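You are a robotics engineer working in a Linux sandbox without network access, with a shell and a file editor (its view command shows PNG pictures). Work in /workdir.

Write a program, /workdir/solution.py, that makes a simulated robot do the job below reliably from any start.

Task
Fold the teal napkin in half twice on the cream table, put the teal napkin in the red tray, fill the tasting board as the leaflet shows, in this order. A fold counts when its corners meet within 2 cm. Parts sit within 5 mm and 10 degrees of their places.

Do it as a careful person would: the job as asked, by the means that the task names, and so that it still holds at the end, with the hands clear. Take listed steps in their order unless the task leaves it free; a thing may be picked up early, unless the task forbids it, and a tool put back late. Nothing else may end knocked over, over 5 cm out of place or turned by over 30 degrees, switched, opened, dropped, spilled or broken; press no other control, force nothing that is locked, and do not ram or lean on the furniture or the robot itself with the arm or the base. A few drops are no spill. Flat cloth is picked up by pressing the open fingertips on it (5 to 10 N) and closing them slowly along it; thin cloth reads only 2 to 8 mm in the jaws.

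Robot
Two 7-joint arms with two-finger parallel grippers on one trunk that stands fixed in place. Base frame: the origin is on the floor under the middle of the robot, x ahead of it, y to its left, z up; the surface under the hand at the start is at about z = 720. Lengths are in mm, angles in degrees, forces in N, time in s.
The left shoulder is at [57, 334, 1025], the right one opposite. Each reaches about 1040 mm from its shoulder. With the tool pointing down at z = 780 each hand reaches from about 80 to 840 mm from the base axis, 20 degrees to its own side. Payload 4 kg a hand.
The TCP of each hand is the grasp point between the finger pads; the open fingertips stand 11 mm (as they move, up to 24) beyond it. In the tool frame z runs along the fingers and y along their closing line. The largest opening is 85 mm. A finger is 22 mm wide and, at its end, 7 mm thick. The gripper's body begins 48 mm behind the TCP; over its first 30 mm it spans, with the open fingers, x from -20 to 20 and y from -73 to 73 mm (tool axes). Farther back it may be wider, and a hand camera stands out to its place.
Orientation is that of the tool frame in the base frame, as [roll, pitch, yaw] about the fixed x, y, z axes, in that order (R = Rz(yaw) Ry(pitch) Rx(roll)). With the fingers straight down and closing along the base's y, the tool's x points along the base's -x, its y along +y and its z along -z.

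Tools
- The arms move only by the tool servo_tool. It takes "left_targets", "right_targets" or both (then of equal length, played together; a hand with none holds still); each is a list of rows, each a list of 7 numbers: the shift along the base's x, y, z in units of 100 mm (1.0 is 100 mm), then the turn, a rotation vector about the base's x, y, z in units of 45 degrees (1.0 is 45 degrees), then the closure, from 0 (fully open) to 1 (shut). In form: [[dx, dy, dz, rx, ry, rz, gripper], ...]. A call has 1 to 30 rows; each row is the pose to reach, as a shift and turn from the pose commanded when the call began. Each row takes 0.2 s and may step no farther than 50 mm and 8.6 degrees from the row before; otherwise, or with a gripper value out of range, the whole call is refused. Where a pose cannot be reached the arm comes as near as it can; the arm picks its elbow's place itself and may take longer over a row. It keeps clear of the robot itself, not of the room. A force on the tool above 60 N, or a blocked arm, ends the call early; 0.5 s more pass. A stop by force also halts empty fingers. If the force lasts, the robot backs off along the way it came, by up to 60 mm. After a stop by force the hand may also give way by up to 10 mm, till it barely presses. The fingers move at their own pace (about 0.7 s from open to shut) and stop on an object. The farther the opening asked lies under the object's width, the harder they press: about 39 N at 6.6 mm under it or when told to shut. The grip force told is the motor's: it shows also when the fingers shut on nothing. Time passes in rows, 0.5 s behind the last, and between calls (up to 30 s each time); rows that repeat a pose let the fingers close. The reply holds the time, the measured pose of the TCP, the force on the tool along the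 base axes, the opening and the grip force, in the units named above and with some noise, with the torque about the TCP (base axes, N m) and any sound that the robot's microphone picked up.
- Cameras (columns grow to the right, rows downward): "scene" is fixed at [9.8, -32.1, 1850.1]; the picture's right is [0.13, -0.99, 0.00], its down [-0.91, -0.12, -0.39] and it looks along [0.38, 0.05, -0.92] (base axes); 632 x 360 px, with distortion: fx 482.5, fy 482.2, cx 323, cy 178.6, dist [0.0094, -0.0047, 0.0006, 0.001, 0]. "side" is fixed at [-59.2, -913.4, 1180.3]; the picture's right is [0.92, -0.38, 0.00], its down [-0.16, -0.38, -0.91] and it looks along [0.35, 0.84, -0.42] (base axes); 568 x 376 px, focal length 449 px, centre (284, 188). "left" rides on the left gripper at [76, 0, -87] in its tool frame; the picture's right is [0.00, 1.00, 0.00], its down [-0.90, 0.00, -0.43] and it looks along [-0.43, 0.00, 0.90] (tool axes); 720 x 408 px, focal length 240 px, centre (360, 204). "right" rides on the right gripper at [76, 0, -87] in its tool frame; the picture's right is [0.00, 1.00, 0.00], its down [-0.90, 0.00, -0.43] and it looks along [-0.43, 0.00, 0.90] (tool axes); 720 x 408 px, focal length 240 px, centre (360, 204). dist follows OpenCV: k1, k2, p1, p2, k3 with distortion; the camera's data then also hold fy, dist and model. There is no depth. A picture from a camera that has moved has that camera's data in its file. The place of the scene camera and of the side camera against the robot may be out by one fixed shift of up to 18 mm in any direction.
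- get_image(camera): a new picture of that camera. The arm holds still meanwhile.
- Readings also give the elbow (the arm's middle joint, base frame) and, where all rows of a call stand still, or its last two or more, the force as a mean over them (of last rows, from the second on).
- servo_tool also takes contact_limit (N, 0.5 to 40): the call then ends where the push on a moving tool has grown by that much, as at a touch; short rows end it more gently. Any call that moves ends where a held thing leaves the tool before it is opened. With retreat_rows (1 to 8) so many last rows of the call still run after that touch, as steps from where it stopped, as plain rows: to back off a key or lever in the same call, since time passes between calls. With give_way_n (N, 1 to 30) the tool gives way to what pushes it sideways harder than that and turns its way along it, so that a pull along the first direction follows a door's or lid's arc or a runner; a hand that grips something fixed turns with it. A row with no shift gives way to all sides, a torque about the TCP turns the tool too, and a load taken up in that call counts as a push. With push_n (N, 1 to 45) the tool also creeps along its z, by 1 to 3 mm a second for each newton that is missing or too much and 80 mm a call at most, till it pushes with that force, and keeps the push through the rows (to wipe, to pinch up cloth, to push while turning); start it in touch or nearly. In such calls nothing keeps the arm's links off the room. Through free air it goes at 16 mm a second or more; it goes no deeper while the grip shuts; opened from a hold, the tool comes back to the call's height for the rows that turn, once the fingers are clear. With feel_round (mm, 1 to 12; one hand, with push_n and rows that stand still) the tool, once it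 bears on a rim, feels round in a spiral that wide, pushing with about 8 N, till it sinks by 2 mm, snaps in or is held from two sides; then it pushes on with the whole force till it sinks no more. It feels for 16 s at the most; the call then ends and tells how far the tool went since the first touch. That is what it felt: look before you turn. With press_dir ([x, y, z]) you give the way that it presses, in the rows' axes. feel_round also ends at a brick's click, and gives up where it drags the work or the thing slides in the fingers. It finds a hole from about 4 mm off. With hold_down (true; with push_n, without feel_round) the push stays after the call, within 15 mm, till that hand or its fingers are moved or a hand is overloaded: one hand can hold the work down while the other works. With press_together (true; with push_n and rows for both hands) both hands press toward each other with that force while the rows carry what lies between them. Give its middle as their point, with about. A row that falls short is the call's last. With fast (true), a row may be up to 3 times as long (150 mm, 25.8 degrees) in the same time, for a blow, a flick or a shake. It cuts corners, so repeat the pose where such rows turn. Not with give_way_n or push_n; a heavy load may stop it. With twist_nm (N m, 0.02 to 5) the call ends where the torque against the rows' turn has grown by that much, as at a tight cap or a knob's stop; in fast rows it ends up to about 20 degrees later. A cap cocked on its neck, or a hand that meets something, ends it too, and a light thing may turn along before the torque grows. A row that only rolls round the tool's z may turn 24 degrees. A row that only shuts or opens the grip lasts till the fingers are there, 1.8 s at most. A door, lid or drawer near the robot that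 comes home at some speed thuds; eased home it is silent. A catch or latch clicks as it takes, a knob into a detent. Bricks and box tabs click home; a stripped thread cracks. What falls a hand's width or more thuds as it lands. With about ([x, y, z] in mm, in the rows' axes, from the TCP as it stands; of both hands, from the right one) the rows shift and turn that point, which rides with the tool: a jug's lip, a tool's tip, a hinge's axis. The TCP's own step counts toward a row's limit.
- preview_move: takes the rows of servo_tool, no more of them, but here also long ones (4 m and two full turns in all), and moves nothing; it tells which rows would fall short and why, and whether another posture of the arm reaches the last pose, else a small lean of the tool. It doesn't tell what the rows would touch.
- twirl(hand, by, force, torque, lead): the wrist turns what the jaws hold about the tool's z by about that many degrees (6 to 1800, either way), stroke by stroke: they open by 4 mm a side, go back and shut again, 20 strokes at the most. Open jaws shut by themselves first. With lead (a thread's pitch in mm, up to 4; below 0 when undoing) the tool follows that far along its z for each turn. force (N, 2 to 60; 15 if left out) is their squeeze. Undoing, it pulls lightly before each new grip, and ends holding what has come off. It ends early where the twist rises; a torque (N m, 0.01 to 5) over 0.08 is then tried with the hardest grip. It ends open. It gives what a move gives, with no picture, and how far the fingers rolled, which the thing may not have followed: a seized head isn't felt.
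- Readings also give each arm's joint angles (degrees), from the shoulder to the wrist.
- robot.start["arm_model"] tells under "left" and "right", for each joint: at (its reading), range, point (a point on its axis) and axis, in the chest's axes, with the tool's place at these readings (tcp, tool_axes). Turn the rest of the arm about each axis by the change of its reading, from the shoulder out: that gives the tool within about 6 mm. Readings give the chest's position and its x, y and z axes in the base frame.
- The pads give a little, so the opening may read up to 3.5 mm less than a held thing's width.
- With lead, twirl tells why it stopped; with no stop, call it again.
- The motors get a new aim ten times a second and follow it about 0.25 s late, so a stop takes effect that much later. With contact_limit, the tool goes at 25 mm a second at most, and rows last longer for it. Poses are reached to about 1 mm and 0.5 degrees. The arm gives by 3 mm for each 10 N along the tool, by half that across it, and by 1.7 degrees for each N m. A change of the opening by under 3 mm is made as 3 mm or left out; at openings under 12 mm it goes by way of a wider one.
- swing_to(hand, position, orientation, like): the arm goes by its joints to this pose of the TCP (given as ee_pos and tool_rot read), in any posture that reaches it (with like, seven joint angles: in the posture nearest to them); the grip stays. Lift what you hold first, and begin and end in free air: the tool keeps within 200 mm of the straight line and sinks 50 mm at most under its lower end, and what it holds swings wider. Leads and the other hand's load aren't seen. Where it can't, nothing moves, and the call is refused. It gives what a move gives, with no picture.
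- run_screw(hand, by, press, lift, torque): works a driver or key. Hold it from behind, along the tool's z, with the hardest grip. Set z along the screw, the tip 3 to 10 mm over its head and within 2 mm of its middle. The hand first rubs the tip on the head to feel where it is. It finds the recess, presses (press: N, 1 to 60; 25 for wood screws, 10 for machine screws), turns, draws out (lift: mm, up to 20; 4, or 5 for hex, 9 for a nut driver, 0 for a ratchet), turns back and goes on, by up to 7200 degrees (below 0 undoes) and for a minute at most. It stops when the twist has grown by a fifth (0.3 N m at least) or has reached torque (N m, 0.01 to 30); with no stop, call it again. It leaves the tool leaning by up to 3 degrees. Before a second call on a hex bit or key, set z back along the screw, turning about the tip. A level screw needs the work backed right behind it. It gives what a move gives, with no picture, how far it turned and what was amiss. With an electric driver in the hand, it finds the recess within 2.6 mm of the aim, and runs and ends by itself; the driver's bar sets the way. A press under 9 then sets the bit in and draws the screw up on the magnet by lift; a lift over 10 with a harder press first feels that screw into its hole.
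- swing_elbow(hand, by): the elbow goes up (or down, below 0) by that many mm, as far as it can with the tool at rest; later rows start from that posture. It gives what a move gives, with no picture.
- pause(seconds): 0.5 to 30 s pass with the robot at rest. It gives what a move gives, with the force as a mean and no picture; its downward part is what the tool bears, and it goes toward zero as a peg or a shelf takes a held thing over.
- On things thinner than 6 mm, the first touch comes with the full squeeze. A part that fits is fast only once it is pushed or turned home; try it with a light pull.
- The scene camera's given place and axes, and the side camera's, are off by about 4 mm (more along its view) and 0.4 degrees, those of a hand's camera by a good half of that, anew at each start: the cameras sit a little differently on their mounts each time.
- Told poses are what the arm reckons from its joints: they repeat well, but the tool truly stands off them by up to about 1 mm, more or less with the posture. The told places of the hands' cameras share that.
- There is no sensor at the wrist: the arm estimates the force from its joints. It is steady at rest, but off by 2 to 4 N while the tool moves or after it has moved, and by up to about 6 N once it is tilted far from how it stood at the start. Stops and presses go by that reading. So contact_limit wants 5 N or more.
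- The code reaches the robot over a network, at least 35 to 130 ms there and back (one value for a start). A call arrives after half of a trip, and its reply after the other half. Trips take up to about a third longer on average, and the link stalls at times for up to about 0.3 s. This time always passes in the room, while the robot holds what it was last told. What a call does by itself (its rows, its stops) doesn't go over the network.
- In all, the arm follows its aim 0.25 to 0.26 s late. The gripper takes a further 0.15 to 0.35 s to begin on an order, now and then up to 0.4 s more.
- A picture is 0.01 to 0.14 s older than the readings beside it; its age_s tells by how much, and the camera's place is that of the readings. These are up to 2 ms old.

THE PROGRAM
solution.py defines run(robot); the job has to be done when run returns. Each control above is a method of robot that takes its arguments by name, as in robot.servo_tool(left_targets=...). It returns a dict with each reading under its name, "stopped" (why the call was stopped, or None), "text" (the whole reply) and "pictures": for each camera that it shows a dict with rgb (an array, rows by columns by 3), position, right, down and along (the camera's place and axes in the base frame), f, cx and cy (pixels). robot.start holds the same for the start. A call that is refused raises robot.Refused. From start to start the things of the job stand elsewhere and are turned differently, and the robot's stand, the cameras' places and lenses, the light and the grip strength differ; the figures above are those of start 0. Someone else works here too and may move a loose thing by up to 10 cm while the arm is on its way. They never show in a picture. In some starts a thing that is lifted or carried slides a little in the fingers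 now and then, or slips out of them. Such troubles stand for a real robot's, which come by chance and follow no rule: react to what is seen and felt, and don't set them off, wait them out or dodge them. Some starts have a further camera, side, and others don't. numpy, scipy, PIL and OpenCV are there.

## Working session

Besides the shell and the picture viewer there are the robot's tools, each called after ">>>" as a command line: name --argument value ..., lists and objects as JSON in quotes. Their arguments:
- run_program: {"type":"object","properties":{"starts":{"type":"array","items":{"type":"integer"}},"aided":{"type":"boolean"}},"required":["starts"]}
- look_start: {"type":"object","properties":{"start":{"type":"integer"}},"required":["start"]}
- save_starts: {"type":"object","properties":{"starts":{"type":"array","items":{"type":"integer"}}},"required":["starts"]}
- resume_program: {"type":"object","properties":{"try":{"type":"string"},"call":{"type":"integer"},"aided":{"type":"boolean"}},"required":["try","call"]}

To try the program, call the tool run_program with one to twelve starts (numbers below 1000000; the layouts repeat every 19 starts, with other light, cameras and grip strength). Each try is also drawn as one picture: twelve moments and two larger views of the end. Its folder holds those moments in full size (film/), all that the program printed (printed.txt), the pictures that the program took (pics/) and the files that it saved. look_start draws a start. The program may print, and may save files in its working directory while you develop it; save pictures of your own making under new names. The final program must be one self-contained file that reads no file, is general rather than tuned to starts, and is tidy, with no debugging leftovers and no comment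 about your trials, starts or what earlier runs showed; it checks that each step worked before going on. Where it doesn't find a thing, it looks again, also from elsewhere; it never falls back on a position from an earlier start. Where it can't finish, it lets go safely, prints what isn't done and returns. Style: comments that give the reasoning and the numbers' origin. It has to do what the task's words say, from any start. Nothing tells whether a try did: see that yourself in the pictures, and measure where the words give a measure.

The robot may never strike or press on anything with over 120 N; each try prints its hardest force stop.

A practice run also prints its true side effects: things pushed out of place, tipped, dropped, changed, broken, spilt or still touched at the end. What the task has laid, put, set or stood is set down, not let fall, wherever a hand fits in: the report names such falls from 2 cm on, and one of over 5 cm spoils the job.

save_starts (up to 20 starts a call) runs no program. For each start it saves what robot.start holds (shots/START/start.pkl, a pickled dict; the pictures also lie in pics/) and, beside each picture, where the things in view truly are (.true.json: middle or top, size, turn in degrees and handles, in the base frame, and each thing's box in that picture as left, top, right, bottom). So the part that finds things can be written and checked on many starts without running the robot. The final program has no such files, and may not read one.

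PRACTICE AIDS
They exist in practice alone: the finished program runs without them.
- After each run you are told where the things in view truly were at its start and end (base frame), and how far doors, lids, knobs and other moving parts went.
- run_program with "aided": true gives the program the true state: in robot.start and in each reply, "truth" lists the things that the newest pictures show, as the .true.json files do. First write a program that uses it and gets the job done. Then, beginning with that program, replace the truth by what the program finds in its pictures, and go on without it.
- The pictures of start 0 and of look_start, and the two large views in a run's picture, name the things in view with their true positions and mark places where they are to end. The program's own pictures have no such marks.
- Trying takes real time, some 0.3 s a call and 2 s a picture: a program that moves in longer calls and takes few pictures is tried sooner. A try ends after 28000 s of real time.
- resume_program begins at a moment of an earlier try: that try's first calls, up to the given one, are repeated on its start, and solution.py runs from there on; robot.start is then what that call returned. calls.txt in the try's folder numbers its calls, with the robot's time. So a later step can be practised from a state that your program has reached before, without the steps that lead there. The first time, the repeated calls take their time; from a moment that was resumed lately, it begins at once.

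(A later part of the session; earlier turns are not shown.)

```bash
cd /workdir; awk '/DONE putting the tray back/{c=1} c' runs/078_start3884/log.txt | cut -c1-170; echo; awk '/DONE putting the tray back/{c=1} c' runs/078_start3885/log.txt | cut -c1-170
```

```text
DONE putting the tray back 707.0 15:54:51
STEP number in hole 1 709.1
  found rack 0.88 [533. 247.]
712.6 #288 AIM number 
   717.3 gripped foot [527.3 126.9 727. ] w 8.9 33.0 F [ 1.  1. -0.]
   721.4 foot [-0.   2.2] w 7.3 foot [460.9 298.5 799.5] w 8.9 33.5 F [-0. -0.  0.]
  hole [-0.2  0.6  0. ] 0.42
   726.6 above foot [359.8 334.2 746.5] to mouth [-0.2  0.9  6.5] w 8.9 33.4 F [-1.  1. -0.]
   729.3 lowered foot [360.1 333.  725.7] to mouth [  0.1  -0.3 -14.3] w 8.9 33.4 F [-1.  0.  1.]
   732.4 released w 24.1 0.0 F [0. 0. 0.]
  stands 0.97
STEP vanilla taster 732.4
  found vanilla 0.91 [403. 419.]
734.9 #304 AIM vanilla taster 
   739.3 gripped foot [403.3 420.1 720. ] w 48.5 15.7 F [0. 1. 0.]
  board there 0.81
   745.6 above foot [323.  312.7 746.4] to mouth [ 0.8 -0.1  6.4] w 48.5 16.9 F [-1.  1. -0.]
   748.3 lowered foot [322.5 313.1 726. ] to mouth [  0.3   0.3 -14. ] w 48.5 16.9 F [0. 1. 1.]
   751.4 released w 62.0 0.2 F [-0.  0. -0.]
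  top [ 0.1  0.5 45. ]
STEP strawberry taster 751.4
  found strawberry 0.90 [501.  51.]
754.1 #318 AIM strawberry taster 
   758.6 gripped foot [500.5  51.3 720. ] w 48.5 16.9 F [ 0. -0.  0.]
  board there 0.87
   765.4 above foot [321.6 233.2 745.8] to mouth [-0.3  0.4  5.8] w 48.5 16.5 F [ 0.  0. -1.]
   767.9 lowered foot [322.  232.5 726.2] to mouth [  0.   -0.3 -13.8] w 48.5 16.7 F [1. 1. 1.]
   771.0 released w 62.0 0.1 F [ 1.  1. -0.]
  top [-0.1  0.5 45. ]
STEP chocolate taster 771.0
  found chocolate 0.82 [426. 101.]
773.0 #332 AIM chocolate taster 
   777.4 gripped foot [425.3  99.5 720. ] w 48.5 16.2 F [-0.  0.  1.]
  board there 0.95
   782.6 above foot [321.8 151.9 746.1] to mouth [ 0.1 -0.8  6.1] w 48.5 16.4 F [-0.  0.  1.]
   785.5 lowered foot [322.  152.3 725.7] to mouth [  0.2  -0.5 -14.3] w 48.5 16.6 F [-1.  1.  1.]
   788.6 released w 62.0 0.0 F [ 0.  2. -0.]
  top [ 0.1  0.3 45. ]
STEP wafer in vanilla 788.6
  found rack 0.98 [532. 248.]
791.0 #346 AIM wafer 
   795.7 gripped foot [534.3 287.6 727. ] w 8.2 7.3 F [-0.  1. -1.]
   799.6 foot [-0.1  0.2] w 7.2 foot [429.1 265.3 819.5] w 8.2 6.6 F [-0.  0.  0.]
  hole [-0.3  0.3  0. ] 0.47
   804.6 above foot [322.  312.4 791.2] to mouth [ 0.1 -0.7  6.2] w 8.2 6.8 F [-1.  1. -0.]
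   807.4 lowered foot [321.  313.3 764.3] to mouth [ -0.8   0.3 -20.7] w 8.2 7.1 F [ 1.  0. -0.]
   810.5 released w 23.8 0.0 F [-1.  1. -0.]
  stands 1.01
STEP wafer in strawberry 810.5
  found rack 0.98 [532. 248.]
812.6 #362 AIM wafer 
   817.2 gripped foot [534.6 328.1 727. ] w 6.9 15.8 F [1. 1. 0.]
STOP servo_tool stopped in row 7 (left hand): the held thing left the tool; the commanded pose is now the measured one
SETBACK stopped in row 7 (left hand): the held thing left the tool; the commanded pose is now the measured one
   820.3 LOST w 7.3 0.1 F [ 1.  1. -1.]
  found rack 0.98 [532. 248.]
  found board 0.83 [334. 226.]
  found board 3.00 [331. 225.]
847.1 #386 STRAY wafer 290 fit 1.08 [519. 328. 753.] tilt 90 head -140 across -50
  lay_out merit 2.8 [-0. -0.]
853.2 #387 AIM wafer 
   858.5 gripped foot [545.3 351.6 753.3] w 5.6 21.7 F [-2.  1.  7.]
  lay_out ease 44.5 [404.44444444 -14.11111111] 210
   868.7 above foot [439.7   6.3 734.6] to mouth [0.6 0.4 6.6] w 5.6 21.8 F [-1.  1.  0.]
   870.6 lowered foot [438.7   5.9 724.4] to mouth [-0.4  0.  -3.6] w 5.6 21.0 F [-1.  0.  1.]
   874.0 released w 30.0 0.1 F [-0.  1. -1.]
880.5 #405 STRAY wafer 290 fit 1.37 [405.  -6. 725.] tilt 90 head 30 across 120
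  found rack 0.97 [532. 249.]
  slot [535.19668161 327.7973084  749.        ]
892.8 #408 AIM wafer 
   898.1 gripped foot [436.5  10.1 725. ] w 7.3 3.0 F [ 0. -0.  5.]
   910.9 above foot [534.7 328.2 755. ] to mouth [-0.5  0.4  6. ] w 7.3 2.4 F [-1.  0.  2.]
   913.5 lowered foot [535.8 328.2 732.1] to mouth [  0.6   0.4 -16.9] w 7.3 2.5 F [0. 0. 2.]
   916.6 released w 24.1 0.0 F [0. 0. 2.]
919.5 #422 AIM wafer 
   923.6 gripped foot [535.5 327.5 727. ] w 7.6 3.3 F [-0.  1.  1.]
   927.7 foot [-0.3  2.2] w 6.5 foot [429.9 183.1 819.1] w 7.6 3.5 F [1. 1. 1.]
  hole [-1.3 -0.5  0. ] 0.49
   932.8 above foot [322.3 233.7 791. ] to mouth [0.7 0.9 6. ] w 7.6 3.5 F [-0.  1.  0.]
   935.6 lowered foot [321.  232.8 764.9] to mouth [ -0.6  -0.  -20.1] w 7.6 4.3 F [0. 1. 0.]
   938.7 released w 24.1 0.0 F [0. 2. 0.]
  stands 1.01
STEP wafer in chocolate 938.7
  found rack 0.98 [532. 249.]
940.9 #438 AIM wafer 
   945.6 gripped foot [536.8 368.9 727. ] w 8.2 6.4 F [-0.  1.  1.]
   950.3 foot [-0.2 -1. ] w 7.2 foot [427.4 102.3 819.5] w 8.2 6.7 F [0. 1. 0.]
  hole [ 0.9 -0.7  0. ] 0.51
   955.4 above foot [322.4 152.2 791.8] to mouth [ 0.8 -0.5  6.8] w 8.2 6.3 F [0. 2. 0.]
   958.1 lowered foot [321.9 152.8 764.9] to mouth [  0.3   0.1 -20.1] w 8.2 6.4 F [ 1.  1. -0.]
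   961.3 released w 23.8 0.2 F [0. 1. 0.]
  stands 1.01
STEP spoon in hole 2 961.3
  found rack 1.00 [532. 249.]
963.3 #454 AIM spoon 
   968.0 gripped foot [529.1 168.6 727. ] w 2.6 37.6 F [-0.  1.  1.]
   971.7 foot [-0.4 -0.2] w 4.3 foot [460.2 245.9 800. ] w 2.6 37.7 F [1. 1. 0.]
  hole [-1.5 -0.1  0. ] 0.44
   976.9 above foot [359.6 277.5 746.5] to mouth [-1.  -0.7  6.5] w 2.6 37.5 F [0. 0. 0.]
   979.8 lowered foot [360.7 278.  726. ] to mouth [  0.1  -0.2 -14. ] w 2.6 37.3 F [0. 0. 2.]
   982.9 released w 24.1 0.0 F [1. 0. 0.]
  stands 1.01
STEP spoon in hole 3 982.9
  found rack 1.00 [532. 249.]
985.2 #470 AIM spoon 
   990.0 gripped foot [529.6 209.  727. ] w 2.6 37.4 F [0. 1. 1.]
   993.5 foot [-0.2 -0.4] w 4.3 foot [449.5 166.5 800.6] w 2.6 37.3 F [-0.  1.  1.]
  hole [-0.1 -0.1  0. ] 0.44
   998.5 above foot [360.8 198.4 746.2] to mouth [0.9 0.2 6.2] w 2.6 37.7 F [0. 0. 0.]
   1001.4 lowered foot [360.1 197.9 725.6] to mouth [  0.3  -0.4 -14.4] w 2.6 37.8 F [-0.  1.  2.]
   1004.6 released w 24.1 0.1 F [-0.  1. -1.]
  stands 1.01
STEP spoon in hole 4 1004.6
  found rack 1.00 [532. 249.]
1006.7 #486 AIM spoon 
   1011.3 gripped foot [530.9 248.6 727. ] w 2.6 37.1 F [0. 1. 0.]
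   1015.5 foot [-0.2  0. ] w 4.4 foot [447.6  85.5 799.9] w 2.6 37.1 F [-0.  1.  0.]
  hole [2.1 0.1 0. ] 0.44
   1020.7 above foot [360.  118.3 745.9] to mouth [ 0.1 -0.2  5.9] w 2.6 37.1 F [0. 0. 1.]
   1023.2 lowered foot [360.5 117.6 725.8] to mouth [  0.5  -0.9 -14.2] w 2.6 37.7 F [-0.  1.  1.]
   1026.7 released w 24.1 0.0 F [-0.  1. -0.]
  stands 1.01
DONE filling the board 1026.7 16:01:01
DONE clearing the left hand 1029.6 16:01:03
DONE clearing the right hand 1029.6 16:01:03
1029.6 END

DONE putting the tray back 562.0 15:47:56
STEP number in hole 1 564.5
  found rack 0.97 [695. 285.]
568.6 #240 AIM number 
   573.7 gripped foot [706.  165.1 727. ] w 8.6 21.7 F [ 0. -0.  2.]
   578.7 foot [-1.2 -1. ] w 7.8 foot [598.3 462.3 800.5] w 8.6 21.9 F [-0. -0.  1.]
  hole [ 0.4 -0.2  0. ] 0.43
   583.9 above foot [509.2 433.7 746.3] to mouth [-0.   0.1  6.3] w 8.6 22.4 F [ 0.  0. -0.]
   586.8 lowered foot [508.9 433.7 725.6] to mouth [ -0.3   0.1 -14.4] w 8.6 22.2 F [-2. -1.  1.]
   590.4 released w 24.1 0.1 F [ 0.  0. -1.]
  stands 0.99
STEP vanilla taster 590.4
  found vanilla 0.47 [681. 472.]
SETBACK the vanilla was not where it had been
   593.0 LOST w 70.9 0.0 F [1. 1. 1.]
604.5 #264 TIPPED vanilla r 0.69 [710. 531. 755.] tilt 3 az 2
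  found vanilla 0.88 [709. 531.]
  found board 0.89 [481. 326.]
  found board 3.00 [479. 325.]
  found vanilla 0.90 [711. 529.]
623.3 #277 AIM vanilla taster 
   628.6 gripped foot [711.2 530.4 720. ] w 48.2 18.1 F [-1. -1.  0.]
  board there 0.63
   636.6 above foot [470.1 412.4 746. ] to mouth [ 0.7 -0.3  6. ] w 48.2 17.7 F [-1. -0.  0.]
   639.5 lowered foot [469.4 413.  726. ] to mouth [  0.    0.2 -14. ] w 48.2 17.8 F [-0. -0.  0.]
   642.6 released w 61.9 0.0 F [-0. -1. -0.]
  top [-0.7 -0.7 45. ]
STEP strawberry taster 642.6
  found strawberry 0.92 [589. 224.]
645.5 #291 AIM strawberry taster 
   650.7 gripped foot [590.3 223.6 720. ] w 48.2 18.6 F [-1. -0.  1.]
  board there 0.78
   656.5 above foot [471.2 332.1 745.6] to mouth [ 0.2 -0.7  5.6] w 48.2 18.6 F [ 1. -1.  0.]
   658.2 lowered foot [471.6 332.4 738.1] to mouth [ 0.6 -0.4 -1.9] w 48.2 18.6 F [-1. -0.  0.]
   676.0 felt foot [472.9 333.3 725.6] to mouth [  1.9   0.5 -14.4] w 48.2 17.8 F [-1. -1.  8.]
clock: 676.0
left_ee_pos: [472.7, 333.8, 768.5]
left_tool_rot: [179.4, -0.3, 58.8]
left_wrist_force: [4.2, 0.7, 7.4]
left_mean force: [-0.69, -0.85, 7.68]
left_moment: [0.18, 0.2, 0.11]
left_grip_widt
   680.0 released w 61.9 0.1 F [ 2.  0. -1.]
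  top [ 1.7  1.5 45. ]
STEP chocolate taster 680.0
  found chocolate 0.92 [573. 419.]
681.8 #306 AIM chocolate taster 
   686.3 gripped foot [574.5 419.9 720. ] w 48.2 19.5 F [-1. -1.  0.]
  board there 0.66
   692.4 above foot [472.8 252.7 746.8] to mouth [ 0.2 -0.1  6.8] w 48.2 18.4 F [-1. -1. -0.]
   694.2 lowered foot [472.  252.9 737.8] to mouth [-0.6  0.1 -2.2] w 48.2 18.3 F [ 0.  0. -0.]
   712.0 felt foot [472.7 253.  725.8] to mouth [  0.1   0.2 -14.2] w 48.2 18.6 F [-0. -1.  8.]
clock: 712.0
left_ee_pos: [472.8, 253.5, 769.7]
left_tool_rot: [179.6, -0.6, 38.5]
left_wrist_force: [1.5, 0.8, 6.3]
left_mean force: [-0.31, -0.84, 7.54]
left_moment: [-0.04, -0.23, -0.05]
left_grip_
   715.6 released w 61.9 0.0 F [ 0. -1. -1.]
  top [-0.3  0.5 45. ]
STEP wafer in vanilla 715.6
  found rack 0.95 [695. 284.]
720.3 #321 AIM wafer 
   725.1 gripped foot [690.9 323.9 727. ] w 7.6 12.3 F [-0. -1. -1.]
   728.9 foot [-1.  -0.8] w 6.9 foot [577.9 367.9 819.9] w 7.6 12.1 F [-0.  1.  1.]
  hole None 0.24
SETBACK the hole for the wafer is not to be seen
   730.8 recover w 7.6 11.9 F [ 1. -0. -0.]
  found board 0.84 [484. 328.]
  found board 3.00 [483. 326.]
   743.2 foot [ 0.1 -0. ] w 6.9 foot [584.1 364.8 820.3] w 7.6 12.5 F [-0. -0.  1.]
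  hole [1.9 0.7 0. ] 0.48
   748.3 above foot [478.8 415.8 791.5] to mouth [-0.   0.6  6.5] w 7.6 12.4 F [ 1. -1. -0.]
   751.2 lowered foot [479.3 414.5 764.9] to mouth [  0.4  -0.6 -20.1] w 7.6 12.1 F [ 2. -0.  1.]
   754.6 released w 24.1 0.1 F [ 1. -2.  0.]
  stands 1.01
STEP wafer in strawberry 754.6
  found rack 0.98 [694. 285.]
756.7 #348 AIM wafer 
   761.5 gripped foot [688.1 364.8 727. ] w 7.6 10.3 F [-1. -1.  1.]
   765.5 foot [-0.7 -1.4] w 6.9 foot [582.  285.4 819.4] w 7.6 10.8 F [ 0. -1.  1.]
  hole [0.3 0.1 0. ] 0.5
   770.5 above foot [475.2 335.1 791.7] to mouth [-0.4  0.5  6.7] w 7.6 10.2 F [-0. -1.  2.]
   773.3 lowered foot [476.1 334.  764.3] to mouth [  0.4  -0.6 -20.7] w 7.6 10.9 F [-0. -1.  1.]
   776.6 released w 24.1 0.0 F [-1. -1.  0.]
  stands 1.01
STEP wafer in chocolate 776.6
  found rack 0.97 [694. 285.]
778.7 #364 AIM wafer 
   784.2 gripped foot [684.3 404.1 727. ] w 8.3 5.0 F [ 0. -1.  1.]
   788.5 foot [-0.8 -1.4] w 7.3 foot [579.7 205.  820. ] w 8.3 5.5 F [-1. -1.  0.]
  hole [-1.7  0.3  0. ] 0.55
   794.3 above foot [472.  254.7 791.3] to mouth [ 0.  -0.1  6.3] w 8.3 5.5 F [ 0. -1.  3.]
   797.1 lowered foot [472.  254.8 764.8] to mouth [  0.    0.  -20.2] w 8.3 5.6 F [-0. -1.  1.]
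   800.3 released w 24.1 0.1 F [-1.  0. -1.]
  stands 1.01
STEP spoon in hole 2 800.3
  found rack 0.96 [693. 285.]
802.6 #380 AIM spoon 
   807.4 gripped foot [700.7 204.9 727. ] w 2.9 23.5 F [-1. -1.  1.]
   811.3 foot [-1.5 -0.2] w 3.9 foot [612.8 337.9 800.5] w 2.9 23.9 F [-1. -0.  2.]
  hole [ 1.5 -0.5  0. ] 0.46
   816.6 above foot [517.1 379.5 747.4] to mouth [1.3 0.3 7.4] w 2.9 24.2 F [ 0. -0.  1.]
   819.5 lowered foot [515.4 379.1 725.7] to mouth [ -0.4  -0.1 -14.3] w 2.9 23.9 F [-1. -1.  1.]
   822.8 released w 24.1 0.1 F [ 0. -1.  0.]
  stands 1.01
STEP spoon in hole 3 822.8
  found rack 1.01 [693. 285.]
825.1 #396 AIM spoon 
   829.9 gripped foot [696.9 244.7 727. ] w 2.9 23.6 F [-1. -1.  2.]
   833.5 foot [-1.6 -0.7] w 3.9 foot [611.9 268.9 800.4] w 2.9 23.9 F [-2. -0. -0.]
  hole [ 0.1 -0.5  0. ] 0.47
   838.8 above foot [512.4 299.5 745.9] to mouth [-0.3  0.3  5.9] w 2.9 23.8 F [ 0. -0.  2.]
   841.6 lowered foot [513.  299.2 725.7] to mouth [  0.3   0.  -14.3] w 2.9 23.5 F [-2. -0.  1.]
   844.9 released w 24.1 0.0 F [ 1. -0. -1.]
  stands 1.01
STEP spoon in hole 4 844.9
  found rack 1.01 [694. 285.]
847.0 #412 AIM spoon 
   851.7 gripped foot [693.6 284.5 727. ] w 2.9 23.8 F [-0. -1.  1.]
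   855.5 foot [-1.3 -0.4] w 3.8 foot [611.2 187.6 799.7] w 2.9 23.4 F [ 1. -0.  1.]
  hole [-1.9 -0.7  0. ] 0.47
   860.7 above foot [509.8 219.2 746. ] to mouth [0.7 0.2 6. ] w 2.9 23.8 F [ 1. -1.  1.]
   863.6 lowered foot [509.9 219.1 725.9] to mouth [  0.8   0.1 -14.1] w 2.9 24.2 F [-0.  0.  2.]
   866.7 released w 24.1 0.0 F [ 1. -0. -0.]
  stands 1.01
DONE filling the board 866.7 15:55:37
DONE clearing the left hand 869.7 15:55:39
DONE clearing the right hand 869.7 15:55:39
869.7 END
```

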